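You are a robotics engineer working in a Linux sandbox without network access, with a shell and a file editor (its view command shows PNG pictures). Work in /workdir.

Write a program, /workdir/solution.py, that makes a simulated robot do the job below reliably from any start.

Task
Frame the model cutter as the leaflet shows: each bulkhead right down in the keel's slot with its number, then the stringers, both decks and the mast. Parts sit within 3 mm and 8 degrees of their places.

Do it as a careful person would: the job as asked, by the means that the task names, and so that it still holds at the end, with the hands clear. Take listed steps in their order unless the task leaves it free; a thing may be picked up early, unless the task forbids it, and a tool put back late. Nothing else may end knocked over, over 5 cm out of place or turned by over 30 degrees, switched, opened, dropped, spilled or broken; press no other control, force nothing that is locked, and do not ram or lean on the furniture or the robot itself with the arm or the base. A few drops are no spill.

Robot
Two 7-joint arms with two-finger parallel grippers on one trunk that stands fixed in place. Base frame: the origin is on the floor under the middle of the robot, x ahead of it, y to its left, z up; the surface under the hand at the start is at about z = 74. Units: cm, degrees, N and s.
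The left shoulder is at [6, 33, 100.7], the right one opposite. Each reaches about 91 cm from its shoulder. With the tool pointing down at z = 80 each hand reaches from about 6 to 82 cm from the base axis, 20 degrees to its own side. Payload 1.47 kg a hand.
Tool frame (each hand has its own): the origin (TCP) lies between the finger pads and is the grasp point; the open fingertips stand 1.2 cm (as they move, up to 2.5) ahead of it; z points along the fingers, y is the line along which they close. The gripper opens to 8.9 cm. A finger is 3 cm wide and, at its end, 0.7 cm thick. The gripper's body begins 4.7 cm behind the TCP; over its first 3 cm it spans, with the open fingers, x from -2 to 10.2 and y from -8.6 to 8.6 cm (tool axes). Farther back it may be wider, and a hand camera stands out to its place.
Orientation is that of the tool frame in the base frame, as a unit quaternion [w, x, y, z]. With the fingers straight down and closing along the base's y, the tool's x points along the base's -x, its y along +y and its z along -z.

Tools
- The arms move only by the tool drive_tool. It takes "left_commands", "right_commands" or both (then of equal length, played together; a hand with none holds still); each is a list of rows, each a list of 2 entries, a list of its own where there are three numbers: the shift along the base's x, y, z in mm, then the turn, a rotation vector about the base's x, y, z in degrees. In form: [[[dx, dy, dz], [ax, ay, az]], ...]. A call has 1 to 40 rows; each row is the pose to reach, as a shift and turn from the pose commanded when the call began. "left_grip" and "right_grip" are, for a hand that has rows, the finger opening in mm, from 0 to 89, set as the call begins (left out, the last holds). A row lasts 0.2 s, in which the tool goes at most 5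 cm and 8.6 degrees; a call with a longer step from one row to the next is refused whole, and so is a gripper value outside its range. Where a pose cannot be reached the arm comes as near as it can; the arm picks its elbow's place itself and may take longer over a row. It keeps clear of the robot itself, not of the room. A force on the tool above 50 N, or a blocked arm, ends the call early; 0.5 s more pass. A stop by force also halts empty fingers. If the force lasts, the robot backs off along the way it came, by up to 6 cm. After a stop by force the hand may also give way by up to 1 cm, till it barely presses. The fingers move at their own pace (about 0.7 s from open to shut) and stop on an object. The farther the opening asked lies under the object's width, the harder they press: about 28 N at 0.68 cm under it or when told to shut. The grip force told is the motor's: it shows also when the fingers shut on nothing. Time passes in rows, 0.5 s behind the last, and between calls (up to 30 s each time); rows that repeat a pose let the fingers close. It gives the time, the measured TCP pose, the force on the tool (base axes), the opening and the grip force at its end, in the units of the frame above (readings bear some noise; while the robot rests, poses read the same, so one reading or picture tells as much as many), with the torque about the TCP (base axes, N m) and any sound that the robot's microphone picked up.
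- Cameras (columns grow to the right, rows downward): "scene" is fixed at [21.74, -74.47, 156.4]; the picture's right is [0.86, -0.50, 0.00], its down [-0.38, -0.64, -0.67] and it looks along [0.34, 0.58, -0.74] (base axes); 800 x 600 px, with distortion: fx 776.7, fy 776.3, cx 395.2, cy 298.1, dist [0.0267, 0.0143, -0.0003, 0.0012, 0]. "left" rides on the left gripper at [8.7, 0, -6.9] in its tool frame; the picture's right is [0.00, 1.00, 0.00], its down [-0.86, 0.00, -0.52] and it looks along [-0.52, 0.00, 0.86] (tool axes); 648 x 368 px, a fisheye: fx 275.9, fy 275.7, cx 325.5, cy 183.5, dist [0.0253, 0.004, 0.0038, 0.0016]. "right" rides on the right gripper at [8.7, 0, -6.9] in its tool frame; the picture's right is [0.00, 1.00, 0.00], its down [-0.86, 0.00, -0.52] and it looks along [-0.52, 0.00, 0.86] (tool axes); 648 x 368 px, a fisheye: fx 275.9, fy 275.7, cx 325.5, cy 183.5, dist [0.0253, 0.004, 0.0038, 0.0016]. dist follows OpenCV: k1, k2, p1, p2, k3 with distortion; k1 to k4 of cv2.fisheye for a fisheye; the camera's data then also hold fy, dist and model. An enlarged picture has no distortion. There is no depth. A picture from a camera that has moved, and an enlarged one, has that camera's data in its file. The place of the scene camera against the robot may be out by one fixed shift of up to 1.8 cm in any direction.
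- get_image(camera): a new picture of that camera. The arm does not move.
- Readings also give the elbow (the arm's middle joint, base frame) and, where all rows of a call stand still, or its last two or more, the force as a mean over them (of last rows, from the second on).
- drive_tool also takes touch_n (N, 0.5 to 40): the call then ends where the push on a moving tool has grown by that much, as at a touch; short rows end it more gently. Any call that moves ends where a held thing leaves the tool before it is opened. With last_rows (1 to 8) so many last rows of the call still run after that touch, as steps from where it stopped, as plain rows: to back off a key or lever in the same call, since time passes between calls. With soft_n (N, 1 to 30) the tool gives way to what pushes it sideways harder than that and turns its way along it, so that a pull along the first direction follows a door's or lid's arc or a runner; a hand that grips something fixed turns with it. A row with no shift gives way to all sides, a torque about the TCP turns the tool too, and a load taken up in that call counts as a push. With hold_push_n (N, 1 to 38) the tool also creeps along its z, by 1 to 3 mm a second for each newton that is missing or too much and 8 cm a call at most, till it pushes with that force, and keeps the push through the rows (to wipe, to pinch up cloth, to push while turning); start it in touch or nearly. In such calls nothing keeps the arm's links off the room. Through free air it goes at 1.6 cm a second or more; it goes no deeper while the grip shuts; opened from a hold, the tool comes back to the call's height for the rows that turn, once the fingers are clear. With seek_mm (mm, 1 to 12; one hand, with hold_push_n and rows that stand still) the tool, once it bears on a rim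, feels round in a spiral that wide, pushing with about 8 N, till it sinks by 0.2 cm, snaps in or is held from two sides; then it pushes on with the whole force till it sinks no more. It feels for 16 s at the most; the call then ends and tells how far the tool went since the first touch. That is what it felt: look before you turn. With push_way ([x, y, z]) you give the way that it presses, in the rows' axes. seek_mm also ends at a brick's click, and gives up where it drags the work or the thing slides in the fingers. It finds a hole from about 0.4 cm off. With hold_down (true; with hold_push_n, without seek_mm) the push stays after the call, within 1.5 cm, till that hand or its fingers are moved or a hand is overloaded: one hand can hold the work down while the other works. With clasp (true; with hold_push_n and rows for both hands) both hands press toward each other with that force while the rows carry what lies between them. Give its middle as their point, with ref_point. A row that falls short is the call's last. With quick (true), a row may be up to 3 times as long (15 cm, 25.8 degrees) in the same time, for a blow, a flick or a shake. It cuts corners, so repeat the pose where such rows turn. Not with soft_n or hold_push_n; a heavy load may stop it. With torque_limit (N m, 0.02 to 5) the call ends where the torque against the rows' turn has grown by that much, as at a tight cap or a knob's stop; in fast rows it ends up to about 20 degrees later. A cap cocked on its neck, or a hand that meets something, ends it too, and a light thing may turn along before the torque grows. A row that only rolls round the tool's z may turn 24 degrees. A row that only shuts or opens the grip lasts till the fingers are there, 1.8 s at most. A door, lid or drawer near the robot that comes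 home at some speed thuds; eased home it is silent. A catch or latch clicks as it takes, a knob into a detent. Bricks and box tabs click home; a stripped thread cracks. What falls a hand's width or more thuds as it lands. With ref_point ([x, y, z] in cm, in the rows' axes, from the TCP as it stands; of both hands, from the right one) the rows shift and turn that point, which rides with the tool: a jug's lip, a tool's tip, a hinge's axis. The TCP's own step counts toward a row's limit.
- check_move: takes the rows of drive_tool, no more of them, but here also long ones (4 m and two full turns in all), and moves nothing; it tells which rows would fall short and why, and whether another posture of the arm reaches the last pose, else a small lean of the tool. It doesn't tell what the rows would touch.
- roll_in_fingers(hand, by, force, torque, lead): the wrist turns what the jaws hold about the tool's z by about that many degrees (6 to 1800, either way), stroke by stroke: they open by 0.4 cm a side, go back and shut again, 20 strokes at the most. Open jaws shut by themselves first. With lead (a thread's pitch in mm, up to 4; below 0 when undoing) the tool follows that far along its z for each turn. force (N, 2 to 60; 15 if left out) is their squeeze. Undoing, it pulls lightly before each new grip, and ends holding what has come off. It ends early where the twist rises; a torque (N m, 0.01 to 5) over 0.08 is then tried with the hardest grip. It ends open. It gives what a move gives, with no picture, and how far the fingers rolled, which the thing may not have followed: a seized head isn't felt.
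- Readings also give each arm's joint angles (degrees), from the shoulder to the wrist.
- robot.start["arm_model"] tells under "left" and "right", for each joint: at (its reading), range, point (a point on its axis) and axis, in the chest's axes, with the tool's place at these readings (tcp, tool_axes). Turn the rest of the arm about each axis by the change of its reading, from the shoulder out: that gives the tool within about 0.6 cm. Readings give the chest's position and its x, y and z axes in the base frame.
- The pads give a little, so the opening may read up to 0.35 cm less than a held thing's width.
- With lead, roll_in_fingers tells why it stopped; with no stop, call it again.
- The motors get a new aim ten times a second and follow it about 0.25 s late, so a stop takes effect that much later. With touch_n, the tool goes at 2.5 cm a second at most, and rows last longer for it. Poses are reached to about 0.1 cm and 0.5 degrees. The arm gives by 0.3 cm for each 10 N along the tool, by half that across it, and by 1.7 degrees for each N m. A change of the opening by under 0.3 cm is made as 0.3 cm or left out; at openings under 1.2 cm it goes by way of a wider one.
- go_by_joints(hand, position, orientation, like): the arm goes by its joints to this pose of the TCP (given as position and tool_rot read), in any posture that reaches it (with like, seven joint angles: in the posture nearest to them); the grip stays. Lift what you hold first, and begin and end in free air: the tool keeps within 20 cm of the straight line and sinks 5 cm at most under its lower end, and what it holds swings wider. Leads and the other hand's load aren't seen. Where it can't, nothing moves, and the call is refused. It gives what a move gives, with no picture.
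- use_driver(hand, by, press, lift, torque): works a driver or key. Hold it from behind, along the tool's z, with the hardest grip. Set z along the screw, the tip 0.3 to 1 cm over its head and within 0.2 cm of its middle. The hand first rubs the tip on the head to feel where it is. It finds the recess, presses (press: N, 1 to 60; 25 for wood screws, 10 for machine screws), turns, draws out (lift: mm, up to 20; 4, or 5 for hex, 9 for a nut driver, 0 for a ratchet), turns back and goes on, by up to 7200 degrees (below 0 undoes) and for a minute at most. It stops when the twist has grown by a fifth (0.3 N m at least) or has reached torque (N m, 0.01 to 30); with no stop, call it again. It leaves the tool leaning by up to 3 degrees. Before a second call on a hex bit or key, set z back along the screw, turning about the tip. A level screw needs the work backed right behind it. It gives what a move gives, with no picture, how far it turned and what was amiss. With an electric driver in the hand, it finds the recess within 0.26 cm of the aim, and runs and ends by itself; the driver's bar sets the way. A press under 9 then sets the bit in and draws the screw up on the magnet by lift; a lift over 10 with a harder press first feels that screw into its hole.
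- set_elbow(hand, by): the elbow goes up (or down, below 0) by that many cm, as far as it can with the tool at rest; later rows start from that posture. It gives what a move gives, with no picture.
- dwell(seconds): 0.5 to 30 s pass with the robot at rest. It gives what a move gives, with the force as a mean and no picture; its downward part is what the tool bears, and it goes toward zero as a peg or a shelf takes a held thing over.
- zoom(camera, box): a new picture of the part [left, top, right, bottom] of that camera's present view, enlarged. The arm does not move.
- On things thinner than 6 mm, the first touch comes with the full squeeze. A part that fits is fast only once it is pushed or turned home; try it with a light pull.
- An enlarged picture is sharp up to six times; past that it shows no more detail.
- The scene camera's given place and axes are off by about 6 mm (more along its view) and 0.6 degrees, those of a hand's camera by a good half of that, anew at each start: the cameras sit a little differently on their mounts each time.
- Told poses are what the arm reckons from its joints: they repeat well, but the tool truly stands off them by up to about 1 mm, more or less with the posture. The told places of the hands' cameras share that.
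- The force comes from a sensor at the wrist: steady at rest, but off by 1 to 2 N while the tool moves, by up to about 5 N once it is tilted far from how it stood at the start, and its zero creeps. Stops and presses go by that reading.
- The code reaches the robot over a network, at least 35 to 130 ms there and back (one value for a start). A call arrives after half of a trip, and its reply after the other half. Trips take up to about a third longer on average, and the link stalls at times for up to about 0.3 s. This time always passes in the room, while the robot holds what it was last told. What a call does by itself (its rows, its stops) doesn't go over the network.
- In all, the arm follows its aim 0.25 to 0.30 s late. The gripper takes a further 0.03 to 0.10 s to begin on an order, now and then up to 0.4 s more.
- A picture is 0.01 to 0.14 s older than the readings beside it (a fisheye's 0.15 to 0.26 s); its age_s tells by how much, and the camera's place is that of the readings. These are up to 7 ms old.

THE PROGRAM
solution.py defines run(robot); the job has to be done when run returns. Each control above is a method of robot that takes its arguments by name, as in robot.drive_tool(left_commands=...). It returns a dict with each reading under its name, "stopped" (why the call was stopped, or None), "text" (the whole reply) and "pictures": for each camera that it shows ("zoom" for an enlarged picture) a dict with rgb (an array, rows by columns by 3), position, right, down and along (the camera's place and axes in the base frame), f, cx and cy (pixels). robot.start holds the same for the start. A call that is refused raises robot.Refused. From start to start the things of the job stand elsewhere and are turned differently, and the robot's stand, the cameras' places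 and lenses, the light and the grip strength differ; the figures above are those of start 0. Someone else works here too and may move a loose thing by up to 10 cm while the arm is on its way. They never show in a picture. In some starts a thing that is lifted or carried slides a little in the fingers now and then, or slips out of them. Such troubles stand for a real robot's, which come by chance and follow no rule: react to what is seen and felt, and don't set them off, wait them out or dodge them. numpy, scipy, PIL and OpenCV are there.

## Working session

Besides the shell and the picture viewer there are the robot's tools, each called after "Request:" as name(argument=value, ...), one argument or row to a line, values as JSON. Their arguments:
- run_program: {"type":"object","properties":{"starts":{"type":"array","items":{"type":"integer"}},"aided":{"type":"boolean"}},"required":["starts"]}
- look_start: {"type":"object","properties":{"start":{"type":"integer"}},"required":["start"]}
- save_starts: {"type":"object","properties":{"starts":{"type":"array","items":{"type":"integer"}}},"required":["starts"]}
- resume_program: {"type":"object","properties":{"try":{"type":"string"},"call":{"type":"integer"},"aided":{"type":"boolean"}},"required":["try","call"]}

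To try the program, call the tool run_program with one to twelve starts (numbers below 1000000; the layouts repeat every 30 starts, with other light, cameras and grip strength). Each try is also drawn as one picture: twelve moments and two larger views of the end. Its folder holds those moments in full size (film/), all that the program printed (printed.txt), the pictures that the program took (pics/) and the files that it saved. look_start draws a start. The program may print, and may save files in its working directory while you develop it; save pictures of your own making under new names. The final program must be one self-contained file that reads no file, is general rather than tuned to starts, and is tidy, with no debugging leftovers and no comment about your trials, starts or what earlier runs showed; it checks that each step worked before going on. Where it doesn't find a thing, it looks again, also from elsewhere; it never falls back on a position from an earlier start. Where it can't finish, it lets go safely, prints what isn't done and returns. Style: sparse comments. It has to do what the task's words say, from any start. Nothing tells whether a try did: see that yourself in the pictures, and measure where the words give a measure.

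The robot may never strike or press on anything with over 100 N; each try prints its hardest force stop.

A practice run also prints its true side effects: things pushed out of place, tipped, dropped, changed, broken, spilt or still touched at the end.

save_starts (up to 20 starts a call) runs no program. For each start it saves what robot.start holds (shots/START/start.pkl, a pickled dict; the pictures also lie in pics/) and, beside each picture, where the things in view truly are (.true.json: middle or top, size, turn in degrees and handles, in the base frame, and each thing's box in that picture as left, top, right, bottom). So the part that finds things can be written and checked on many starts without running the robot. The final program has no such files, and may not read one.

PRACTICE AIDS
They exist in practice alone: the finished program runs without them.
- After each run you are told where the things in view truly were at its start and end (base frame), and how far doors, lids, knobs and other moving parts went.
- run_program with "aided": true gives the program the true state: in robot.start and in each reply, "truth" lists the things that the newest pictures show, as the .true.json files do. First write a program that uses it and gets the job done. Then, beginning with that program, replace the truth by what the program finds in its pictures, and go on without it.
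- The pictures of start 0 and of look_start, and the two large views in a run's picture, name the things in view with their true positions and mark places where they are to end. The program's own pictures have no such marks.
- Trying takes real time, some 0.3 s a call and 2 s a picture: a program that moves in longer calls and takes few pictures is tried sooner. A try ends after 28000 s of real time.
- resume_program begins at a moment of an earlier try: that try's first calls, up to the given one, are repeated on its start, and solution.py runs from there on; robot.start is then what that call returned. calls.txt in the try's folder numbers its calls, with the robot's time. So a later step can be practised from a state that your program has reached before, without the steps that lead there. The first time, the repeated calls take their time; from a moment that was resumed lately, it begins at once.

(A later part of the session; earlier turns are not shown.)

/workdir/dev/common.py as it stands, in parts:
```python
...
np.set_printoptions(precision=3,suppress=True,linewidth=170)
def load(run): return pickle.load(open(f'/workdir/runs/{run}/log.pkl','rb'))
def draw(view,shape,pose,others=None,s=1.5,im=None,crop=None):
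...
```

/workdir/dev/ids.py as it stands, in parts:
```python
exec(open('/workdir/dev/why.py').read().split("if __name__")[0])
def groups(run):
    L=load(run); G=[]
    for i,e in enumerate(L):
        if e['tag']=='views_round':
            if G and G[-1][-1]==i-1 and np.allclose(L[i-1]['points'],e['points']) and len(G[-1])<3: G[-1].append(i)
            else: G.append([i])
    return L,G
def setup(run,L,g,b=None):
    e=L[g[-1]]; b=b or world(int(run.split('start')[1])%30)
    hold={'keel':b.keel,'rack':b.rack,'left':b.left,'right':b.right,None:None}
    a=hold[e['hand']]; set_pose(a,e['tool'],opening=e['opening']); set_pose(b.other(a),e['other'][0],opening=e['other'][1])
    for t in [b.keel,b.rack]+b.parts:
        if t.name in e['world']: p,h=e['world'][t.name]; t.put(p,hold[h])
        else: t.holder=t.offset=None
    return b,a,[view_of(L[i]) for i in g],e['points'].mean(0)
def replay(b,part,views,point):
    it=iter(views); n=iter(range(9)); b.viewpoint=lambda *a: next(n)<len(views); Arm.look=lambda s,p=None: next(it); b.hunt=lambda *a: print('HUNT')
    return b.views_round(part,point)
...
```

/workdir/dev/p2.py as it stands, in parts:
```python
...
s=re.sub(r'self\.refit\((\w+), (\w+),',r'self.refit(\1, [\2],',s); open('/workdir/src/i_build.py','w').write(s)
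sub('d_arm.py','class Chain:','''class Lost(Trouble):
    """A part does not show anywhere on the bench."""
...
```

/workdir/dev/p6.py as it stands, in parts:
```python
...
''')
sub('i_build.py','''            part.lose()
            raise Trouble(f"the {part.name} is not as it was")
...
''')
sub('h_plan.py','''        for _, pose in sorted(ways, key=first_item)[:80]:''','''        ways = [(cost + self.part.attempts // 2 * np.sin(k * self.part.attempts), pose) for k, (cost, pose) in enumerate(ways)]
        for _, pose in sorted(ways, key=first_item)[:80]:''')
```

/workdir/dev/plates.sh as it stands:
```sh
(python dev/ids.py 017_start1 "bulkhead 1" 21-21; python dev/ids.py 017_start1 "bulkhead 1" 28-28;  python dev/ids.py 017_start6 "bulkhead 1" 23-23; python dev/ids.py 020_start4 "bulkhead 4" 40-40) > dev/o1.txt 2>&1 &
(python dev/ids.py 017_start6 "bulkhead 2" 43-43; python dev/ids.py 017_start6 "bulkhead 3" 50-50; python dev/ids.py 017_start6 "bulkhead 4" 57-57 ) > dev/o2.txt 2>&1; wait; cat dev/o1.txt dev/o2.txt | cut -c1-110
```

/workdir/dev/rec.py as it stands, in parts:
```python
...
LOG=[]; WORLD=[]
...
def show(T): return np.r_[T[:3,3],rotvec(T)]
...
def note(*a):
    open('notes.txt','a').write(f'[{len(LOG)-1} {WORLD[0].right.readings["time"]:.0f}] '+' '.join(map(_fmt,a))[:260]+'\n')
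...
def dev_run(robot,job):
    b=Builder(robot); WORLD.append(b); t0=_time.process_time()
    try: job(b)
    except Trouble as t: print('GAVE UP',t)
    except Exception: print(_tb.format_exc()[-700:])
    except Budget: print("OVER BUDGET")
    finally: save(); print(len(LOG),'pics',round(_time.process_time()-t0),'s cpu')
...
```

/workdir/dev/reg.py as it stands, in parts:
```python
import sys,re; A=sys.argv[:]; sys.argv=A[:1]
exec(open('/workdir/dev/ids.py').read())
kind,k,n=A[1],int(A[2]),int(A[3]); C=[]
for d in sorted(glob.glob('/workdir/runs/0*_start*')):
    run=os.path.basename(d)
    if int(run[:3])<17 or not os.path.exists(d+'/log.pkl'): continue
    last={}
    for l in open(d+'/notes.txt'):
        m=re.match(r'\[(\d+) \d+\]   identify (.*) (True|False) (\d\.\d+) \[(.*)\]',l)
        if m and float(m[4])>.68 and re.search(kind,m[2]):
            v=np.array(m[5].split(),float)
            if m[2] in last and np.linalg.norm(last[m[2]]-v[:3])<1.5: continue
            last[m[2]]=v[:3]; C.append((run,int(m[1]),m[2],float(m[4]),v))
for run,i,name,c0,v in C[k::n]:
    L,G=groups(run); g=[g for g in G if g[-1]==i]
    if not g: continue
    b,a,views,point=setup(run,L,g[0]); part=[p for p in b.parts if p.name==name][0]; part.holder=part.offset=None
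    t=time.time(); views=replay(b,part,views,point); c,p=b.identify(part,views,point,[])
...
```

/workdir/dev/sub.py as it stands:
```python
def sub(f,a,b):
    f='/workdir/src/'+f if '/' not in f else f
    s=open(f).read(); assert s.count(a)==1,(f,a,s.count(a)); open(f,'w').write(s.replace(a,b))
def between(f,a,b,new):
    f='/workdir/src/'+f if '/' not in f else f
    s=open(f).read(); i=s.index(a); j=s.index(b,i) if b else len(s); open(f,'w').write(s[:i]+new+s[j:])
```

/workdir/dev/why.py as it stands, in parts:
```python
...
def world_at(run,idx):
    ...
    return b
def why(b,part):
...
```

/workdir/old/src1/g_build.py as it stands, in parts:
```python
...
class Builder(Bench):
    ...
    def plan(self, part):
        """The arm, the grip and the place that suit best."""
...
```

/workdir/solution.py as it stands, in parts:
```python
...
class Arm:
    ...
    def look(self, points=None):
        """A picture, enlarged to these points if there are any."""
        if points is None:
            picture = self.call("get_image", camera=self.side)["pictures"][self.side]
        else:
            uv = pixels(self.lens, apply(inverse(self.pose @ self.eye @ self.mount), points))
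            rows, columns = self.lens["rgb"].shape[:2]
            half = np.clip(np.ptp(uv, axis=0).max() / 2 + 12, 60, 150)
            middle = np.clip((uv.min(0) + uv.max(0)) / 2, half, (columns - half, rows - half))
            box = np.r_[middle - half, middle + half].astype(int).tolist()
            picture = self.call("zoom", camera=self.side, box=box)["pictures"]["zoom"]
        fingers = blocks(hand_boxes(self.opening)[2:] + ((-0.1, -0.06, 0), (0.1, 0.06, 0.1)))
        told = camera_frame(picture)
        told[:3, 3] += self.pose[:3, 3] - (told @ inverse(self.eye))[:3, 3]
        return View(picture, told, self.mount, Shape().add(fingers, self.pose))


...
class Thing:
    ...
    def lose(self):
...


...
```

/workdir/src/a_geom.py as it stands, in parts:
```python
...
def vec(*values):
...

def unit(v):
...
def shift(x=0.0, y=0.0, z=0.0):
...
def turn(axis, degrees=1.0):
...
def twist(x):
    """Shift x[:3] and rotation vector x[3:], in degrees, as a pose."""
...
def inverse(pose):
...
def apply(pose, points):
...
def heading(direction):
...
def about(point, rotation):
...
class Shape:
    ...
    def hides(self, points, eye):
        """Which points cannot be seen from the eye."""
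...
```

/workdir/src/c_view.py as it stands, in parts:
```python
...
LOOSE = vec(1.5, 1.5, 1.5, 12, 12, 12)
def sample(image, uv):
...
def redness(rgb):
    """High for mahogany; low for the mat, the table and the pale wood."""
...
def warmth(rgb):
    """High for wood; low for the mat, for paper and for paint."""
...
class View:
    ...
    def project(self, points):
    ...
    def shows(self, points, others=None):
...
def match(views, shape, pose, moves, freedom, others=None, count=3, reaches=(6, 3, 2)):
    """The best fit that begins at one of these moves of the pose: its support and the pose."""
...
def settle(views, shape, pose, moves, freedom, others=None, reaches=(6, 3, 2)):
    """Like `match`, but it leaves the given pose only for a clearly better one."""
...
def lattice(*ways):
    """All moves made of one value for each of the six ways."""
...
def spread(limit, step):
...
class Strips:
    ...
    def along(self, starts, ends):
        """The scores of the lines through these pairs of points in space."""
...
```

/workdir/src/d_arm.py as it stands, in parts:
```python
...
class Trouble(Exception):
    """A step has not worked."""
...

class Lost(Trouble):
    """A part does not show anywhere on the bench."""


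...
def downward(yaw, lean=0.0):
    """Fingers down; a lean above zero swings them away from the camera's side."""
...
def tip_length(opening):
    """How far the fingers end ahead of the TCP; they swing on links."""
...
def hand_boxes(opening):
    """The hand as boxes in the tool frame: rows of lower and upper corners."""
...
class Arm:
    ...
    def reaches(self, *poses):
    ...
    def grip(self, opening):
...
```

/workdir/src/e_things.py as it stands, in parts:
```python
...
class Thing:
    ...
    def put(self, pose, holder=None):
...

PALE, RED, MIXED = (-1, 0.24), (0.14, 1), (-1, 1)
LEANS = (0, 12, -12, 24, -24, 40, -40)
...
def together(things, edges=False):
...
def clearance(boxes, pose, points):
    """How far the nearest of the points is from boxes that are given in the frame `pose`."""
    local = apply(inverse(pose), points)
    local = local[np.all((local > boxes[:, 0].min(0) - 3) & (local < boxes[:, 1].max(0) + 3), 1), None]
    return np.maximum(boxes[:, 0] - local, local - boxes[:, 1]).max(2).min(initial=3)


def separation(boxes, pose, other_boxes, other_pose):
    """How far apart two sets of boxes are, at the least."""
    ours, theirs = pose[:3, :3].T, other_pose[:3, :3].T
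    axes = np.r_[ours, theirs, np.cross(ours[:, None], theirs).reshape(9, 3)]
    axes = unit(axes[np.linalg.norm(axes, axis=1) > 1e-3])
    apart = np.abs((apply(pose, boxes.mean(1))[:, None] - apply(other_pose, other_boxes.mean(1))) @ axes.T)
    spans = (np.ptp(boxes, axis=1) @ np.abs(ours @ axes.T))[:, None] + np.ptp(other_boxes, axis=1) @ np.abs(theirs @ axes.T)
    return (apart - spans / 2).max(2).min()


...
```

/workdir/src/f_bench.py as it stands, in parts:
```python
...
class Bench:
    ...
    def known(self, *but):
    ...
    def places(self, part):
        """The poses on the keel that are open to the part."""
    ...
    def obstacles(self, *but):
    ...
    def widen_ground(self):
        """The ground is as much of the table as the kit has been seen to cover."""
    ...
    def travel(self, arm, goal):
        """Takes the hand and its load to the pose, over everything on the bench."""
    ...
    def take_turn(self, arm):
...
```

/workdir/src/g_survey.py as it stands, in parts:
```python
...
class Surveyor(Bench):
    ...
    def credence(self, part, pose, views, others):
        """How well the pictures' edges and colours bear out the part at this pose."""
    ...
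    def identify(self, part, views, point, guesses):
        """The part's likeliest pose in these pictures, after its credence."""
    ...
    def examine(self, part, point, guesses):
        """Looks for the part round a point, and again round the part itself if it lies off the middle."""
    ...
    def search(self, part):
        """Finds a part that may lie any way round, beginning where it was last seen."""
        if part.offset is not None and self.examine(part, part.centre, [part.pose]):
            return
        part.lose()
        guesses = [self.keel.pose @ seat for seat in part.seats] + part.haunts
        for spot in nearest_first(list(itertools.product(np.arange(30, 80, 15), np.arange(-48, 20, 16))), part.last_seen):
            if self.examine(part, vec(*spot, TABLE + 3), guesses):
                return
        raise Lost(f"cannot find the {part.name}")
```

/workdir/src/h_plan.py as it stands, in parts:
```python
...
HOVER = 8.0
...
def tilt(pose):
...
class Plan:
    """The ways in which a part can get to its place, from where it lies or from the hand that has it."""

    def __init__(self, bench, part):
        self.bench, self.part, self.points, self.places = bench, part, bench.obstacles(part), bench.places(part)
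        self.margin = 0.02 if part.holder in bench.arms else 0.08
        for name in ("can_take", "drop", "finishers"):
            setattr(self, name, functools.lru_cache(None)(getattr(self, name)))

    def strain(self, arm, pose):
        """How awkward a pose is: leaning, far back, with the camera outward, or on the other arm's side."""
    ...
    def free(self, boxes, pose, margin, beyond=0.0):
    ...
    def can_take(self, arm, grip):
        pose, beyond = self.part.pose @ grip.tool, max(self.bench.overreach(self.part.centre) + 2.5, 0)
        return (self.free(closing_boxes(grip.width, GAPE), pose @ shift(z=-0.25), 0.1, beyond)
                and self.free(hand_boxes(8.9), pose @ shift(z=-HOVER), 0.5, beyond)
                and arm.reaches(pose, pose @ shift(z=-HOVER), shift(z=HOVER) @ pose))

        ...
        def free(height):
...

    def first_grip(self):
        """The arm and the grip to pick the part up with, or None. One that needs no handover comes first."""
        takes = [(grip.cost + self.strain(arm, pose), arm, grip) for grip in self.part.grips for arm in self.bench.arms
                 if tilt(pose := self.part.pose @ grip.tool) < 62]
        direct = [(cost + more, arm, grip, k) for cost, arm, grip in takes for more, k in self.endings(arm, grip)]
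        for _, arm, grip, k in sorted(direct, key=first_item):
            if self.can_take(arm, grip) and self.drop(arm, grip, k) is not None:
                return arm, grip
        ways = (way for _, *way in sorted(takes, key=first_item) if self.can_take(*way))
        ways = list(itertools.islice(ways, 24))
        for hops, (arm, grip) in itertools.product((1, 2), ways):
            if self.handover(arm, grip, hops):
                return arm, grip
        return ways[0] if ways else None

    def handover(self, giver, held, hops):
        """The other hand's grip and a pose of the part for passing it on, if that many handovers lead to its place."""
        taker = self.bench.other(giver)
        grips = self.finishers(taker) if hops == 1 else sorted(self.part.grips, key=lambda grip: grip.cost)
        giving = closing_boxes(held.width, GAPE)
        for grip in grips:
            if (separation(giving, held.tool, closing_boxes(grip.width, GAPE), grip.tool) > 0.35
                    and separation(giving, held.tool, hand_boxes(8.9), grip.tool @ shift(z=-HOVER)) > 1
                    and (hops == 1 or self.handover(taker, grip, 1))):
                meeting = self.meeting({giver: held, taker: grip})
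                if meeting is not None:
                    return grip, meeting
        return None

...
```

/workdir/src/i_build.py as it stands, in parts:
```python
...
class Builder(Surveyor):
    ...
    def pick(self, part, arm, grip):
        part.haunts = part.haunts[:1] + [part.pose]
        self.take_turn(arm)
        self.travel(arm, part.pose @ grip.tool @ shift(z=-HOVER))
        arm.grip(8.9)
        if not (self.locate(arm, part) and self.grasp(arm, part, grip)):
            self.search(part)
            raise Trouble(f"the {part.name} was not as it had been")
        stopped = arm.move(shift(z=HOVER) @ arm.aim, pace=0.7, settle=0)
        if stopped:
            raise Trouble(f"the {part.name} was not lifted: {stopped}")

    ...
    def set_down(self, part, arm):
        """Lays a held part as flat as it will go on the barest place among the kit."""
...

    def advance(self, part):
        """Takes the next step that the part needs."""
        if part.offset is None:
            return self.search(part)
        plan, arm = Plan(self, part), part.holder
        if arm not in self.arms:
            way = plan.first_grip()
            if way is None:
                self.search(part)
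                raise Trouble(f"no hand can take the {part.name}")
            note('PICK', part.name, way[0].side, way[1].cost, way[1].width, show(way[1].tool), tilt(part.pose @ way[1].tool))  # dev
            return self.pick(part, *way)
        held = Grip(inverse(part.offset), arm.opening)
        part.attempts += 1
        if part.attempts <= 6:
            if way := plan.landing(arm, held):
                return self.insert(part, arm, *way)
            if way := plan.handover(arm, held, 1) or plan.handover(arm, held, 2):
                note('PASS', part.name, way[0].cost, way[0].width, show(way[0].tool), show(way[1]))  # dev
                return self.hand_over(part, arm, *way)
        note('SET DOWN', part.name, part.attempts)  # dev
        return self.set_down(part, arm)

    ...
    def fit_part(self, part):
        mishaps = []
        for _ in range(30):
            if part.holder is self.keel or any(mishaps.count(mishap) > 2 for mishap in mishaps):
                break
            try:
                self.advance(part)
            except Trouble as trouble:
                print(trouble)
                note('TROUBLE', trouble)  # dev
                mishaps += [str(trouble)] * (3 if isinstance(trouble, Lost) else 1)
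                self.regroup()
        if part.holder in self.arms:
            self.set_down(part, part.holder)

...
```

View /workdir/dev/m.png

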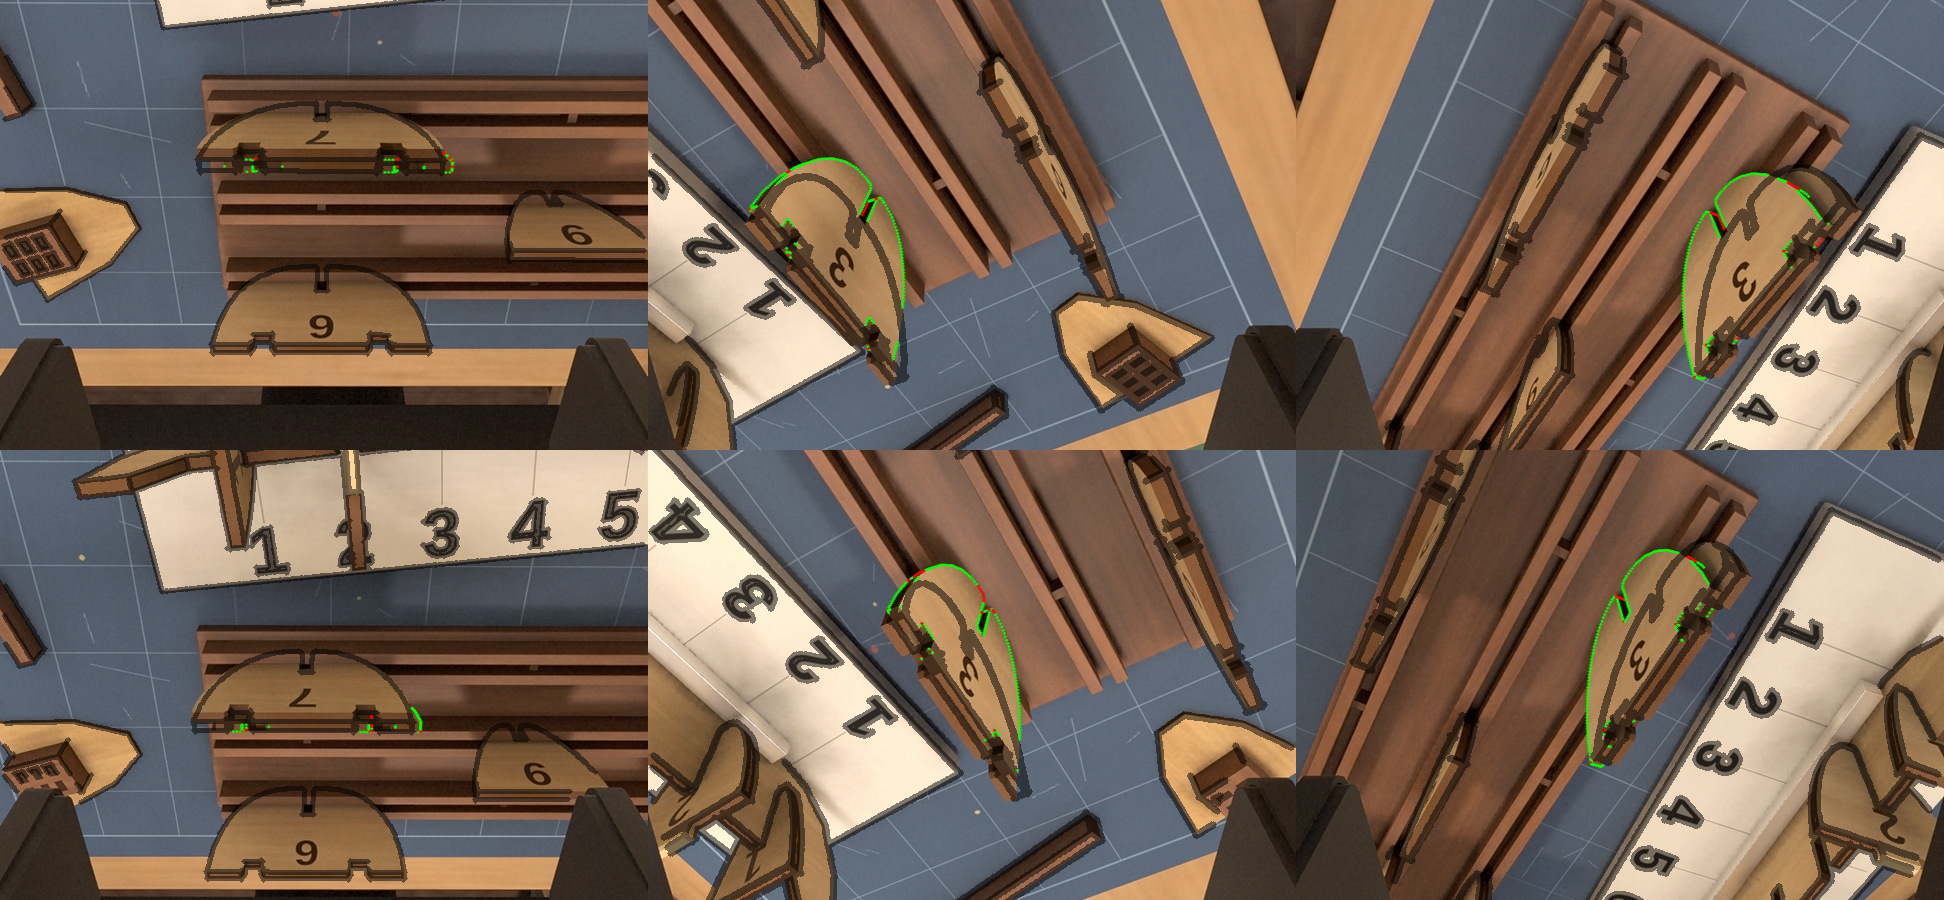

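```bash
cd /workdir; cat > /tmp/ed.py <<'E'
exec(open('/workdir/dev/sub.py').read())
between('g_survey.py','    def identify(','    def examine(','''    def identify(self, part, views, point, guesses):
        """The part's likeliest pose in these pictures, after its credence."""
        others, moves = together(self.known(part)), lattice(*[spread(0.6, 0.15)] * 3, 0, 0, 0)
        found = [(0, None)]

        def weigh(poses):
            if found[0][0] < 0.72:
                found.extend((self.credence(part, pose, views, others), pose) for pose in poses)
                found.sort(key=first_item, reverse=True)
                note('  identify', part.name, len(found), found[0][0], found[0][1] is not None and show(found[0][1]))  # dev

        weigh(settle(views, part.shape, guess, moves, (0.3, 0.3, 0.3, 4, 4, 4), others, (10, 5, 3, 2))[1]
              for guess in guesses if np.linalg.norm(apply(guess, part.middle) - point) < 20)
        weigh((plate_poses if part.axis is None else rod_poses)(views, part, point, others))
        for pose in [pose for credence, pose in found[:3] if credence > 0.25]:
            weigh(match(views, part.shape, pose @ about(part.middle, twist(tilted)), moves, LOOSE, others, 1, (10, 5, 3, 2))[1]
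                  for tilted in lattice(0, 0, 0, *[spread(9, 9)] * 3))
        if found[0][1] is not None: [e.update(part=found[0][1], name=part.name) for e in LOG[-len(views):]]  # dev
        return found[0]

''')
E
python3 /tmp/ed.py; cat > /tmp/d.py <<'E'
import sys; A=sys.argv[:]; sys.argv=A[:1]
exec(open('/workdir/dev/ids.py').read())
VERB=True
run,name=A[1:3]; L,G=groups(run)
for i in map(int,A[3:]):
    g=[g for g in G if g[0]==i][0]; b,a,views,point=setup(run,L,g); part=[p for p in b.parts if p.name==name][0]; part.holder=part.offset=None
    VERB=False; views=replay(b,part,views,point); VERB=True; t=time.time(); b.identify(part,views,point,[]); print(i,round(time.time()-t))
E
python3 /tmp/d.py 021_start9 "bulkhead 3" 33 36 72 78 93 > dev/o0.txt & python3 /tmp/d.py 021_start27 "bulkhead 1" 25 37 40 43 > dev/o1.txt; wait; cat dev/o0.txt dev/o1.txt | cut -c1-120
```

```text
  identify bulkhead 3 1 0 False
  identify bulkhead 3 37 0.37912825204627637 [44.969  0.611 81.055  8.64  19.598 92.088]
  identify bulkhead 3 64 0.777274294091765 [44.575  0.379 81.044 10.261 10.225 89.464]
33 32
  identify bulkhead 3 1 0 False
  identify bulkhead 3 37 0.3489208633093525 [ 44.878   1.012  81.598  24.032  -4.155 -86.537]
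  identify bulkhead 3 64 0.44193527911276576 [ 45.104   1.132  81.018   9.796  -9.457 -89.679]
  identify bulkhead 3 91 0.44193527911276576 [ 45.104   1.132  81.018   9.796  -9.457 -89.679]
36 44
  identify bulkhead 3 1 0 False
  identify bulkhead 3 37 0.42327365728900257 [ 70.634   5.53   80.205  -4.318 -25.071 107.511]
  identify bulkhead 3 64 0.4329896907216495 [ 70.551   5.603  80.3   -13.939 -18.08  105.798]
  identify bulkhead 3 91 0.4329896907216495 [ 70.551   5.603  80.3   -13.939 -18.08  105.798]
72 41
  identify bulkhead 3 1 0 False
  identify bulkhead 3 37 0.46361746361746364 [ 58.169 -26.13   80.221  82.442  78.765 -44.463]
  identify bulkhead 3 64 0.48148148148148145 [ 58.106 -25.802  80.353  84.806  81.909 -41.815]
78 27
  identify bulkhead 3 1 0 False
  identify bulkhead 3 37 0.4117647058823529 [ 40.583 -39.092  77.209  23.645  95.91   69.951]
  identify bulkhead 3 64 0.44798657718120805 [ 40.427 -38.902  77.589  11.173  90.371  69.887]
93 26
  identify bulkhead 1 1 0 False
  identify bulkhead 1 37 0.4861407249466951 [ 31.457 -11.721  79.123 -59.994  39.061  71.377]
  identify bulkhead 1 64 0.4957983193277311 [ 31.465 -11.715  79.102 -59.831  39.325  71.538]
  identify bulkhead 1 91 0.4957983193277311 [ 31.465 -11.715  79.102 -59.831  39.325  71.538]
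  identify bulkhead 1 118 0.4957983193277311 [ 31.465 -11.715  79.102 -59.831  39.325  71.538]
25 46
  identify bulkhead 1 1 0 False
  identify bulkhead 1 37 0.6657681940700808 [ 33.589 -13.264  77.271  54.749  66.348 -80.153]
  identify bulkhead 1 64 0.6870026525198939 [ 33.569 -13.167  77.158  56.418  67.938 -79.475]
  identify bulkhead 1 91 0.6870026525198939 [ 33.569 -13.167  77.158  56.418  67.938 -79.475]
  identify bulkhead 1 118 0.6870026525198939 [ 33.569 -13.167  77.158  56.418  67.938 -79.475]
37 37
  identify bulkhead 1 1 0 False
  identify bulkhead 1 37 0.49728260869565216 [ 33.463 -12.063  77.395 -72.241  74.366  68.052]
  identify bulkhead 1 64 0.5134328358208955 [ 33.463 -12.25   77.458 -66.86   68.954  71.584]
  identify bulkhead 1 91 0.5305609571957032 [ 41.413 -20.831  77.708 -64.079  45.382  69.448]
  identify bulkhead 1 118 0.5305609571957032 [ 41.413 -20.831  77.708 -64.079  45.382  69.448]
40 40
  identify bulkhead 1 1 0 False
  identify bulkhead 1 37 0.779783393501805 [ 27.866  -9.651  74.266 -88.75  -93.507  52.839]
43 19
```

```bash
cd /workdir; cat > /tmp/e.py <<'E'
import sys,re; sys.argv=sys.argv[:1]
exec(open('/workdir/dev/ids.py').read())
def col(views,pts,others):
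    c=np.concatenate([sample(v.rgb,v.project(pts))[v.shows(pts,others)] for v in views]); c=c[warmth(c)>.33]
    return np.percentile(redness(c),[25,50,75]).round(2) if len(c)>20 else None
for run in ('021_start27','021_start9','021_start25','021_start1','021_start12','021_start19','021_start3','021_start4'):
    L,G=groups(run); n=0; b=None; last=vec(0,0,0)
    for l in open(f'runs/{run}/notes.txt'):
        m=re.match(r'\[(\d+) \d+\]   identify (bulkhead .|mast) (True|False) (\d\.\d+) \[(.*)\]',l)
        if not m or float(m[4])<.48: continue
        v=np.array(m[5].split(),float); g=[g for g in G if g[-1]==int(m[1])]
        if not g or np.linalg.norm(v[:3]-last)<1.5 or n>3: continue
        last=v[:3]; n+=1; b,a,views,point=setup(run,L,g[0],b); part=[p for p in b.parts if p.name==m[2]][0]; part.put(twist(v))
        print(run[4:],m[1],m[2],m[4],v[:3],col(views,apply(part.pose,part.cloud),together(b.known(part))),'rack',col(views,apply(b.rack.pose,b.rack.cloud[::7]),together(b.known(b.rack))),'keel',col(views,apply(b.keel.pose,b.keel.cloud[(b.keel.cloud[:,2]>3)][::3]),together(b.known(b.keel))))
E
python3 /tmp/e.py
```

```text
start27 27 bulkhead 1 0.49 [ 31.46 -11.72  79.12] [0.19 0.22 0.25] rack [0.2  0.23 0.27] keel None
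start27 42 bulkhead 1 0.50 [ 33.46 -12.06  77.4 ] [0.21 0.23 0.26] rack [0.2  0.23 0.26] keel [-0.01  0.01  0.13]
start27 45 bulkhead 1 0.50 [ 31.34 -13.01  79.72] [0.19 0.23 0.26] rack [0.2  0.23 0.27] keel None
start27 48 bulkhead 1 0.48 [32.98 -8.35 80.26] [0.03 0.18 0.24] rack [0.2  0.23 0.26] keel [-0.01  0.01  0.12]
start9 117 bulkhead 7 0.69 [45.35  1.1  81.09] [0.04 0.06 0.17] rack [0.24 0.26 0.28] keel [0.03 0.04 0.1 ]
start9 174 mast 0.52 [ 56.2  -20.64  83.54] [0.02 0.03 0.05] rack [0.25 0.26 0.29] keel [0.04 0.07 0.18]
start9 183 mast 0.53 [ 45.44 -29.76  74.21] [0.04 0.06 0.09] rack [0.25 0.27 0.29] keel [0.04 0.06 0.11]
start9 190 mast 0.93 [ 47.57 -30.14  74.4 ] [0.02 0.04 0.06] rack [0.25 0.26 0.29] keel [0.04 0.06 0.18]
start25 45 bulkhead 6 0.85 [36.84  0.91 81.97] [-0.    0.02  0.07] rack [0.22 0.24 0.26] keel None
start25 64 bulkhead 9 0.85 [ 30.   -10.72  74.22] [-0.07 -0.04 -0.03] rack [0.23 0.24 0.26] keel None
start25 73 bulkhead 9 0.50 [ 43.79 -10.92  77.15] [0.22 0.23 0.25] rack [0.22 0.24 0.26] keel None
start25 76 bulkhead 9 0.81 [ 30.   -10.73  74.24] [-0.05 -0.04 -0.01] rack [0.23 0.24 0.26] keel [0.07 0.12 0.17]
start1 27 bulkhead 2 0.88 [ 44.92 -14.21  80.33] [0.01 0.02 0.04] rack [0.25 0.27 0.29] keel [0.02 0.04 0.19]
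start1 122 mast 0.90 [ 50.78 -37.51  74.47] [0.01 0.03 0.06] rack [0.25 0.27 0.29] keel [0.04 0.05 0.1 ]
start12 39 bulkhead 4 0.77 [ 41.06 -31.55  81.01] [0.04 0.05 0.07] rack [0.23 0.25 0.27] keel None
start12 134 mast 0.51 [ 32.35 -57.72  74.17] [0.08 0.09 0.1 ] rack [0.22 0.24 0.26] keel [0.02 0.04 0.13]
start12 178 mast 0.48 [66.05  2.81 74.6 ] [0.06 0.08 0.1 ] rack None keel [0.01 0.02 0.07]
start19 29 bulkhead 2 0.85 [ 43.59 -10.39  80.15] [-0.02 -0.01  0.01] rack [0.27 0.29 0.31] keel [0.03 0.06 0.21]
start19 37 bulkhead 2 0.71 [ 43.97 -11.98  80.23] [-0.02 -0.01  0.02] rack [0.27 0.29 0.32] keel [0.02 0.03 0.05]
start19 121 mast 0.68 [ 48.65 -28.96  74.77] [0.05 0.07 0.11] rack [0.26 0.28 0.3 ] keel [0.06 0.09 0.18]
start3 53 bulkhead 7 0.86 [37.98 -7.23 76.5 ] [0.02 0.03 0.05] rack [0.3  0.32 0.34] keel None
start3 133 mast 0.97 [ 51.12 -36.11  74.83] [0.08 0.1  0.12] rack [0.3  0.31 0.33] keel [0.1  0.13 0.23]
start4 59 bulkhead 9 0.85 [ 23.22 -15.44  74.28] [-0.03 -0.02 -0.  ] rack [0.25 0.28 0.31] keel None
start4 70 bulkhead 9 0.87 [35.15  9.17 74.23] [-0.03 -0.02  0.  ] rack [0.25 0.27 0.3 ] keel None
start4 120 mast 0.96 [ 40.99 -33.59  74.82] [0.04 0.07 0.11] rack [0.25 0.27 0.3 ] keel [0.   0.02 0.04]
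```

```bash
cd /workdir; sed -i 's/PALE, RED, MIXED = (-1, 0.24)/PALE, RED, MIXED = (-1, 0.18)/' src/e_things.py; for k in 0 1; do timeout 570 python3 dev/reg.py "bulk|mast" $k 2 > dev/o$k.txt 2>&1 & done; wait; cat dev/o0.txt dev/o1.txt | cut -c1-100
```

```text
021_start1 25 bulkhead 2 0.88 0.88 d=0.00 19s 
021_start12 37 bulkhead 4 0.77 0.77 d=0.01 20s 
021_start19 27 bulkhead 2 0.85 0.85 d=0.01 22s 
021_start19 122 mast 0.9 0.47 d=14.70 23s BAD
021_start25 62 bulkhead 9 0.85 0.85 d=0.01 17s 
021_start27 233 mast 0.92 0.92 d=0.00 17s 
021_start3 51 bulkhead 7 0.86 0.86 d=0.01 24s 
021_start4 57 bulkhead 9 0.85 0.85 d=0.00 20s 
021_start4 118 mast 0.96 0.96 d=0.01 14s 
021_start9 184 mast 0.9 0.92 d=0.00 14s 
021_start9 201 mast 0.95 0.00 d=99.00 13s BAD
021_start1 120 mast 0.9 0.89 d=0.02 13s 
021_start12 52 bulkhead 5 0.81 0.81 d=0.01 19s 
021_start19 35 bulkhead 2 0.71 0.86 d=0.05 22s 
021_start25 43 bulkhead 6 0.85 0.85 d=0.01 19s 
021_start25 305 mast 0.75 0.77 d=0.02 19s 
021_start27 246 mast 0.94 0.00 d=99.00 14s BAD
021_start3 131 mast 0.97 0.97 d=0.00 13s 
021_start4 68 bulkhead 9 0.87 0.87 d=0.01 19s 
021_start9 115 bulkhead 7 0.69 0.69 d=0.01 58s 
021_start9 188 mast 0.93 0.93 d=0.01 16s 
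```

```bash
cd /workdir; bash dev/plates.sh; python3 /tmp/d.py 021_start9 "bulkhead 3" 33 > dev/o0.txt & python3 /tmp/d.py 021_start27 "bulkhead 1" 25 37 > dev/o1.txt; wait; cat dev/o0.txt dev/o1.txt | cut -c1-120; python3 dev/ids.py 021_start12 mast 126-132
```

```text
21 [58. -4. 77.] 0.98 0.00 [  0.98 483.  ] [ 57.74  -3.98  78.4   -0.06  -0.14 -28.5 ] 21s
28 [63. -1. 77.] 0.94 0.33 [  0.94 539.  ] [53.19  7.39 74.29 61.11 81.65 81.79] 19s
23 [60. -1. 77.] 0.94 0.40 [  0.94 691.  ] [ 51.64  -0.97  75.81   1.05 -75.32   1.34] 20s
40 [ 36. -27.  77.] 0.81 0.23 [   0.81 1062.  ] [ 35.72 -26.71  77.96   0.03   0.19  93.32] 27s
43 [ 47. -13.  77.] 0.79 0.00 [  0.79 936.  ] [ 47.84 -13.25  76.55 -66.63 -73.61  73.55] 26s
50 [62. -8. 77.] 0.90 0.25 [  0.9 958. ] [  61.83   -9.49   81.25   -0.69  127.02 -127.31] 21s
57 [ 54. -18.  77.] 0.85 0.21 [  0.85 882.  ] [ 51.14 -17.14  75.75 -72.98 -12.74  43.14] 24s
  identify bulkhead 3 1 0 False
  identify bulkhead 3 37 0.7755546606977566 [44.584  0.378 81.044 10.361 10.289 89.4  ]
33 21
  identify bulkhead 1 1 0 False
  identify bulkhead 1 37 0.4096774193548387 [  27.426  -11.119   77.44   103.046  -10.347 -100.476]
  identify bulkhead 1 64 0.4098639455782313 [ 27.278 -10.699  76.367 110.833 -19.422 -91.636]
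  identify bulkhead 1 91 0.48641304347826086 [ 27.787  -9.778  74.864 -89.344 -85.004  63.324]
  identify bulkhead 1 118 0.48641304347826086 [ 27.787  -9.778  74.864 -89.344 -85.004  63.324]
25 47
  identify bulkhead 1 1 0 False
  identify bulkhead 1 37 0.2768729641693811 [ 41.082 -19.064  83.615  44.151  27.56  -78.574]
  identify bulkhead 1 64 0.30985915492957744 [ 40.988 -18.992  83.373  42.135  25.444 -71.17 ]
37 22
126 [ 41. -39.  77.] 0.00 0.00 [  0.54 202.  ] [ 28.17 -48.54  75.56  67.12  67.54 -69.77] 15s
129 [ 45. -32.  77.] 1.00 0.00 [  1. 244.] [ 41.04 -36.13  83.85 -15.46  15.45  86.3 ] 14s
132 [ 45. -48.  77.] 0.51 0.00 [  0.68 114.  ] [  24.85  -57.64   74.44  124.76   -2.19 -129.15] 13s
```

```bash
cd /workdir; cat > /tmp/ed.py <<'E'
exec(open('/workdir/dev/sub.py').read())
sub('h_plan.py','''    def __init__(self, bench, part):
        self.bench, self.part, self.points, self.places = bench, part, bench.obstacles(part), bench.places(part)
''','''    def __init__(self, bench, part, moved=(0, 0, 0), without=None):
        self.bench, self.part, self.pose = bench, part, shift(*moved) @ part.pose
        self.points, self.places = bench.obstacles(part, without), bench.places(part)
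''')
sub('h_plan.py','pose, beyond = self.part.pose @ grip.tool,','pose, beyond = self.pose @ grip.tool,')
sub('h_plan.py','''    def first_grip(self):
        """The arm and the grip to pick the part up with, or None. One that needs no handover comes first."""
        takes = [(grip.cost + self.strain(arm, pose), arm, grip) for grip in self.part.grips for arm in self.bench.arms
                 if tilt(pose := self.part.pose @ grip.tool) < 62]
''','''    def takes(self):
        """The arms and grips that have the hand fairly upright where the part lies, each with its cost."""
        return [(grip.cost + self.strain(arm, pose), arm, grip) for grip in self.part.grips for arm in self.bench.arms
                if tilt(pose := self.pose @ grip.tool) < 62]

    def takeable(self):
        return any(self.can_take(arm, grip) for _, arm, grip in self.takes())

    def first_grip(self):
        """The arm and the grip to pick the part up with, or None. One that needs no handover comes first."""
        takes = self.takes()
''')
sub('h_plan.py','''    def handover(self, giver''','''    def shove(self):
        """An arm, a pose of its shut hand and a move that pushes the part to where it can be taken, or None."""
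        cloud, others = apply(self.pose, self.part.cloud), together(self.bench.known(self.part))
        moves = []
        for length, bearing in itertools.product((3, 5, 8), range(0, 360, 10)):
            move = apply(turn(Z, bearing), length * X)
            path = np.concatenate(cloud[::3] + np.linspace(0, move, 2 * length)[:, None] + 0.4 * Z)
            snag = others.hides(path, path + 0.001).mean()
            if snag < 0.03 and cv2.pointPolygonTest(self.bench.ground, (self.part.centre + move)[:2], True) > 1:
                moves.append((100 * snag + length, move))
        for _, move in sorted(moves, key=first_item):
            if Plan(self.bench, self.part, move).takeable() and (way := self.pusher(cloud, move)):
                return way + (move,)
        return None

    def pusher(self, cloud, move):
        """An arm and a pose of its shut hand just behind these points, with room for the move; or None."""
        hand, (ahead, across, _) = hand_boxes(0), turn(Z, heading(move))[:3, :3].T
        order = np.argsort(np.abs((cloud - cloud.mean(0)) @ across) + 0.3 * cloud[:, 2])
        for point, yaw, aside in itertools.product(cloud[order], (0, 90, 180, 270), (0, 0.5, -0.5, 1.2, -1.2)):
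            back, side = (1.55, 0.72) if yaw % 180 == 0 else (0.72, 1.55)
            tip = point - (back + 0.5) * ahead + aside * across - 0.4 * Z
            pose = shift(*tip) @ downward(heading(move) + yaw) @ shift(z=-tip_length(0))
            if abs(aside) < side and clearance(hand, pose, cloud) > 0.2:
                if all(self.free(hand, shift(*share * move) @ pose, 0.15) for share in np.linspace(0, 1.1, 7)):
                    for arm in self.bench.arms:
                        if arm.reaches(pose, shift(*move) @ pose, shift(z=HOVER) @ pose):
                            return arm, pose
        return None

    def handover(self, giver''')
sub('i_build.py','''    def advance(self, part):''','''    def make_room(self, part):
        """For a part that no hand can take: picks up what hems it in, or pushes it into the open."""
        loose = [other for other in self.known(part) if other in self.parts and other.holder is not self.keel]
        if part in self.bulkheads and any(Plan(self, other).takeable() for other in loose if other in self.bulkheads):
            raise Deferred(f"the {part.name} has to wait for the other bulkheads")
        for other in loose:
            if Plan(self, part, without=other).takeable() and (way := Plan(self, other).first_grip()):
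                note('UNBLOCK', other.name)  # dev
                return self.pick(other, *way)
        way = Plan(self, part).shove()
        if way is None:
            self.search(part)
            raise Trouble(f"no hand can take the {part.name}")
        arm, pose, move = way
        note('SHOVE', part.name, show(pose), move)  # dev
        self.take_turn(arm)
        arm.grip(0)
        self.travel(arm, shift(z=HOVER) @ pose)
        if not arm.move(pose, touch_n=3):
            arm.move(shift(*1.1 * move) @ pose, touch_n=4)
        note('  shoved', show(inverse(pose) @ arm.pose), arm.force)  # dev
        arm.move(shift(z=HOVER) @ arm.aim, pace=0.7)
        return self.search(part)

    def advance(self, part):''')
sub('i_build.py','''        if part.offset is None:
            return self.search(part)
        plan''','''        for other in self.parts:
            if other is not part and other.holder in self.arms:
                return self.set_down(other, other.holder)
        if part.offset is None:
            return self.search(part)
        plan''')
sub('i_build.py','''                self.search(part)
                raise Trouble(f"no hand can take the {part.name}")
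            note('PICK\'''','''                return self.make_room(part)
            note('PICK\'''')
sub('i_build.py','isinstance(trouble, Lost)','isinstance(trouble, Deferred)')
sub('d_arm.py','''class Lost(Trouble):
    """A part does not show anywhere on the bench."""''','''class Deferred(Trouble):
    """There is no use in trying this part again at once."""''')
sub('g_survey.py','raise Lost(','raise Deferred(')
E
python3 /tmp/ed.py; cat > /tmp/f.py <<'E'
import sys; sys.argv=sys.argv[:1]+['x']
exec(open('/workdir/dev/why.py').read())
def rep(b,p):
    t=time.time(); pl=Plan(b,p); print(p.name,'takeable',pl.takeable(),[o.name for o in b.parts if o is not p and o.holder is not b.keel and Plan(b,p,without=o).takeable()],round(time.time()-t))
    t=time.time(); w=pl.shove(); print('  ',w and (w[0].side,show(w[1]),w[2]),p.centre,round(time.time()-t))
b=world_at('021_start12',62); rep(b,b.bulkheads[3]); rep(b,b.bulkheads[4])
b=world_at('021_start27',228); rep(b,b.decks[1])
b=world_at('021_start9',33); b.bulkheads[2].put(twist(vec(44.584,0.378,81.044,10.361,10.289,89.4))); rep(b,b.bulkheads[2])
E
python3 /tmp/f.py
```

```text
Still running in the background as job /tmp/bash_jobs.1000/ec18154cf748 (pid 6689).
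```

```bash
cat /tmp/bash_jobs.1000/ec18154cf748/stdout; kill -- -$(cat /tmp/bash_jobs.1000/ec18154cf748/pid)
```

```text
(no output)
```

```bash
cd /workdir; cat > /tmp/g.py <<'E'
import sys; sys.argv=sys.argv[:1]+['x']
exec(open('/workdir/dev/why.py').read())
import cProfile,pstats
b=world_at('021_start12',62); p=b.bulkheads[3]; pl=Plan(b,p); print(len(pl.points),len(pl.takes()))
cProfile.run('print(pl.takeable())','/tmp/prof'); pstats.Stats('/tmp/prof').sort_stats('cumtime').print_stats(10)
cloud=apply(p.pose,p.cloud); t=time.time(); print(pl.pusher(cloud,vec(0,3,0)),len(cloud),time.time()-t)
E
timeout 300 python3 -u /tmp/g.py | grep -v "^$" | cut -c1-150
```

```text
29821 420
False
Fri Dec 25 08:10:10 2026    /tmp/prof
         113388 function calls in 2.538 seconds
   Ordered by: cumulative time
   List reduced from 75 to 10 due to restriction <10>
   ncalls  tottime  percall  cumtime  percall filename:lineno(function)
        1    0.000    0.000    2.538    2.538 {built-in method builtins.exec}
        1    0.000    0.000    2.538    2.538 <string>:1(<module>)
        1    0.000    0.000    2.538    2.538 /workdir/src/h_plan.py:81(takeable)
        1    0.001    0.001    2.481    2.481 {built-in method builtins.any}
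      421    0.008    0.000    2.480    0.006 /workdir/src/h_plan.py:82(<genexpr>)
      420    0.017    0.000    2.472    0.006 /workdir/src/h_plan.py:41(can_take)
      420    0.005    0.000    2.346    0.006 /workdir/src/h_plan.py:36(free)
      376    1.007    0.003    2.274    0.006 /workdir/src/e_things.py:162(clearance)
     7952    1.055    0.000    1.055    0.000 {method 'reduce' of 'numpy.ufunc' objects}
      752    0.003    0.000    0.888    0.001 {method 'max' of 'numpy.ndarray' objects}
None 802 8.953904390335083
```

```bash
cd /workdir; cat > /tmp/ed.py <<'E'
exec(open('/workdir/dev/sub.py').read())
between('e_things.py','    local = apply(inverse(pose), points)\n    local = local[np.all(','\n\ndef separation','''    local = pose[:3, :3].T @ points.T - (pose[:3, 3] @ pose[:3, :3])[:, None]
    low, high = boxes.transpose(1, 2, 0)[..., None]
    local = local[:, None, np.all((local > low.min(1) - 3) & (local < high.max(1) + 3), 0)]
    return np.maximum(low - local, local - high).max(0).min(initial=3)
''')
between('h_plan.py','    def shove(self):','    def handover(self, giver','''    def drags(self):
        """Moves that should bring the part to where it can be taken: a leaning bulkhead is tipped back, else slid."""
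        normal = self.pose[:3, 1] * np.sign(self.pose[2, 1])
        if self.part in self.bench.bulkheads and 0.1 < normal[2] < 0.6:
            yield (6.4 * normal[2] + 2) * unit(normal * (1, 1, 0))
        cloud, others = apply(self.pose, self.part.cloud[::3]), together(self.bench.known(self.part))
        moves = []
        for length, bearing in itertools.product((3, 6, 9), range(0, 360, 15)):
            move = apply(turn(Z, bearing), length * X)
            path = np.concatenate(cloud + np.linspace(0, move, 2 * length)[:, None] + 0.4 * Z)
            snag = others.hides(path, path + 0.001).mean()
            if snag < 0.03 and cv2.pointPolygonTest(self.bench.ground, (self.part.centre + move)[:2], True) > 1:
                moves.append((100 * snag + length, move))
        yield from (move for _, move in sorted(moves, key=first_item) if Plan(self.bench, self.part, move).takeable())

    def presser(self, move):
        """An arm and a pose with its shut fingertips on top of the part and with room for the move; or None."""
        hand, cloud = hand_boxes(0), apply(self.pose, self.part.cloud)
        order = np.argsort(np.linalg.norm((cloud - cloud.mean(0))[:, :2], axis=1) - 2 * cloud[:, 2])
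        offsets = [(0, 0), (0, 0.45), (0, -0.45), (1.3, 0), (-1.3, 0)]
        for offset, point, yaw in itertools.product(offsets, cloud[order[:80:4]], range(0, 360, 45)):
            pose = shift(*point) @ downward(heading(move) + yaw) @ shift(*offset, -tip_length(0))
            if (clearance(hand, shift(z=0.15) @ pose, cloud) > 0
                    and all(self.free(hand, shift(*share * move) @ pose, 0.12) for share in np.linspace(0, 1, 6))):
                for arm in self.bench.arms:
                    if arm.reaches(pose, shift(*move) @ pose, shift(z=HOVER) @ pose):
                        return arm, pose
        return None

''')
between('i_build.py','        way = Plan(self, part).shove()','    def advance(','''        plan = Plan(self, part)
        for move in itertools.islice(plan.drags(), 12):
            if way := plan.presser(move):
                self.drag(*way, move)
                return self.search(part)
        self.search(part)
        raise Trouble(f"no hand can take the {part.name}")

    def drag(self, arm, pose, move):
        """Sets the shut fingertips on a part and draws it along."""
        note('DRAG', show(pose), move)  # dev
        self.take_turn(arm)
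        arm.grip(0)
        self.travel(arm, shift(z=HOVER) @ pose)
        if not arm.move(shift(z=0.6) @ pose, touch_n=4) and arm.move(shift(z=-0.5) @ pose, pace=0.1, touch_n=2.5):
            note('  touched', show(inverse(pose) @ arm.pose), arm.force)  # dev
            arm.move(shift(*move) @ arm.aim, pace=0.3, settle=0, hold_push_n=4)
        note('  dragged', show(inverse(pose) @ arm.pose), arm.force)  # dev
        arm.move(shift(z=HOVER) @ arm.aim, pace=0.7)

''')
sub('i_build.py','picks up what hems it in, or pushes it into the open','picks up what hems it in, or drags it into the open')
E
python3 /tmp/ed.py; cat > /tmp/f.py <<'E'
import sys; sys.argv=sys.argv[:1]+['x']
exec(open('/workdir/dev/why.py').read())
def rep(b,p):
    t=time.time(); pl=Plan(b,p); print(p.name,p.centre,'takeable',pl.takeable(),[o.name for o in b.parts if o is not p and o.holder is not b.keel and Plan(b,p,without=o).takeable()],round(time.time()-t))
    t=time.time()
    for m in itertools.islice(pl.drags(),12):
        w=pl.presser(m); print('  ',m,w and (w[0].side,show(w[1])),round(time.time()-t))
        if w: break
b=world_at('021_start12',62); rep(b,b.bulkheads[3]); rep(b,b.bulkheads[4])
b=world_at('021_start27',228); rep(b,b.decks[1])
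b=world_at('021_start9',33); b.bulkheads[2].put(twist(vec(44.584,0.378,81.044,10.361,10.289,89.4))); rep(b,b.bulkheads[2])
E
timeout 400 python3 -u /tmp/f.py
```

```text
bulkhead 4 [ 40.144 -31.531  77.931] takeable False ['bulkhead 5'] 17
   [-3.822  0.047  0.   ] ('right', array([ 40.366, -31.533,  83.495, 128.061, 126.493,  -0.   ])) 0
bulkhead 5 [ 41.339 -31.316  78.012] takeable False ['bulkhead 4'] 22
   [0. 3. 0.] ('right', array([  41.34 ,  -31.313,   83.647, -166.298,   68.883,    0.   ])) 2
aft deck [ 46.98  -28.546  76.291] takeable False ['mast'] 9
   [0. 3. 0.] ('right', array([  48.554,  -28.389,   79.866, -180.   ,    0.   ,    0.   ])) 39
bulkhead 3 [43.856  0.382 77.928] takeable False ['bulkhead 7'] 23
   [-3.457  0.01   0.   ] None 1
   [-2.121  2.121  0.   ] None 3
   [-1.5   -2.598  0.   ] None 10
   [-1.553  5.796  0.   ] None 11
   [-1.553 -5.796  0.   ] None 12
   [-3.     5.196  0.   ] None 14
   [-2.329  8.693  0.   ] None 15
   [-2.329 -8.693  0.   ] None 16
   [-4.5    7.794  0.   ] None 17
   [-6.364  6.364  0.   ] None 19
```

```bash
cd /workdir; cat > /tmp/ed.py <<'E'
exec(open('/workdir/dev/sub.py').read())
sub('i_build.py','''        for other in loose:
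            if Plan(self, part, without=other).takeable() and (way := Plan(self, other).first_grip()):
''','''        for other in [other for other in loose if Plan(self, part, without=other).takeable()]:
            self.search(other)
            if way := Plan(self, other).first_grip():
''')
E
python3 /tmp/ed.py; cat > dev/mkres.py <<'E'
# usage: mkres.py run:idx:"job expr" ...   builds solution.py for resume_program and prints the calls
import sys,pickle,base64,zlib,glob,numpy as np
S={}
for a in sys.argv[1:]:
    run,idx,job=a.split(':',2); L=pickle.load(open(f'/workdir/runs/{run}/log.pkl','rb')); e=L[int(idx)]
    st=pickle.load(open(f'/workdir/runs/{run}/start.pkl','rb')) if glob.glob(f'/workdir/runs/{run}/start.pkl') else None
    if st is None:
        n=int(run.split('start')[1]); st=pickle.load(open(f'/workdir/shots/{n}/start.pkl','rb'))
    st={k:v for k,v in st.items() if k not in('text','truth')}
    st['pictures']={k:{**p,'rgb':np.zeros_like(p['rgb'])} for k,p in st['pictures'].items() if k!='scene'}
    mounts={x['hand']:x['mount'] for x in L[:int(idx)+1]}
    first=next(x for x in L if len(x['world'])==16)
    S[round(e['time'],1)]=(st,mounts,first['world'],e['world'],job)
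    calls=[l.split() for l in open(f'/workdir/runs/{run}/calls.txt')]
    print(run,min(calls,key=lambda c:(abs(float(c[1])-e['time']),c[3] not in('zoom','get_image'))),e['time'])
src=''.join(open(f).read() for f in sorted(glob.glob('/workdir/src/*.py')))+open('/workdir/dev/rec.py').read()
src+=f'''
import base64,zlib
STATES=_pk.loads(zlib.decompress(base64.b64decode({base64.b64encode(zlib.compress(pickle.dumps(S,4)))!r})))
def run(robot):
    st,mounts,first,world,job=STATES[min(STATES,key=lambda t:abs(t-robot.start['time']))]
    class R:
        start=st
        def __getattr__(s,k): return getattr(robot,k)
    def go(b):
        b.right.readings.update(robot.start); hold=dict(keel=b.keel,rack=b.rack,left=b.left,right=b.right)
        for a in b.arms: a.aim=a.pose; a.mount[:]=mounts[a.side]
        for W in (first,world):
            for t in [b.keel,b.rack]+b.parts:
                if t.name in W: t.put(W[t.name][0],hold.get(W[t.name][1]))
                else: t.lose()
            b.widen_ground()
        exec(job)
    dev_run(R(),go)
'''
open('/workdir/solution.py','w').write(src)
E
python3 dev/mkres.py "021_start12:45:b.bulkheads[4].in_doubt=True; b.fit_part(b.bulkheads[3]); [b.fit_part(p) for p in b.bulkheads[4:]+b.bulkheads[3:5]]" "021_start9:35:b.bulkheads[2].last_seen=vec(40,1,80); [b.fit_part(p) for p in b.bulkheads[2:]+b.bulkheads[2:7]]"
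```

```text
021_start12 ['173', '379.8', 's', 'drive_tool'] 379.8
021_start9 ['131', '266.8', 's', 'drive_tool'] 266.8
```

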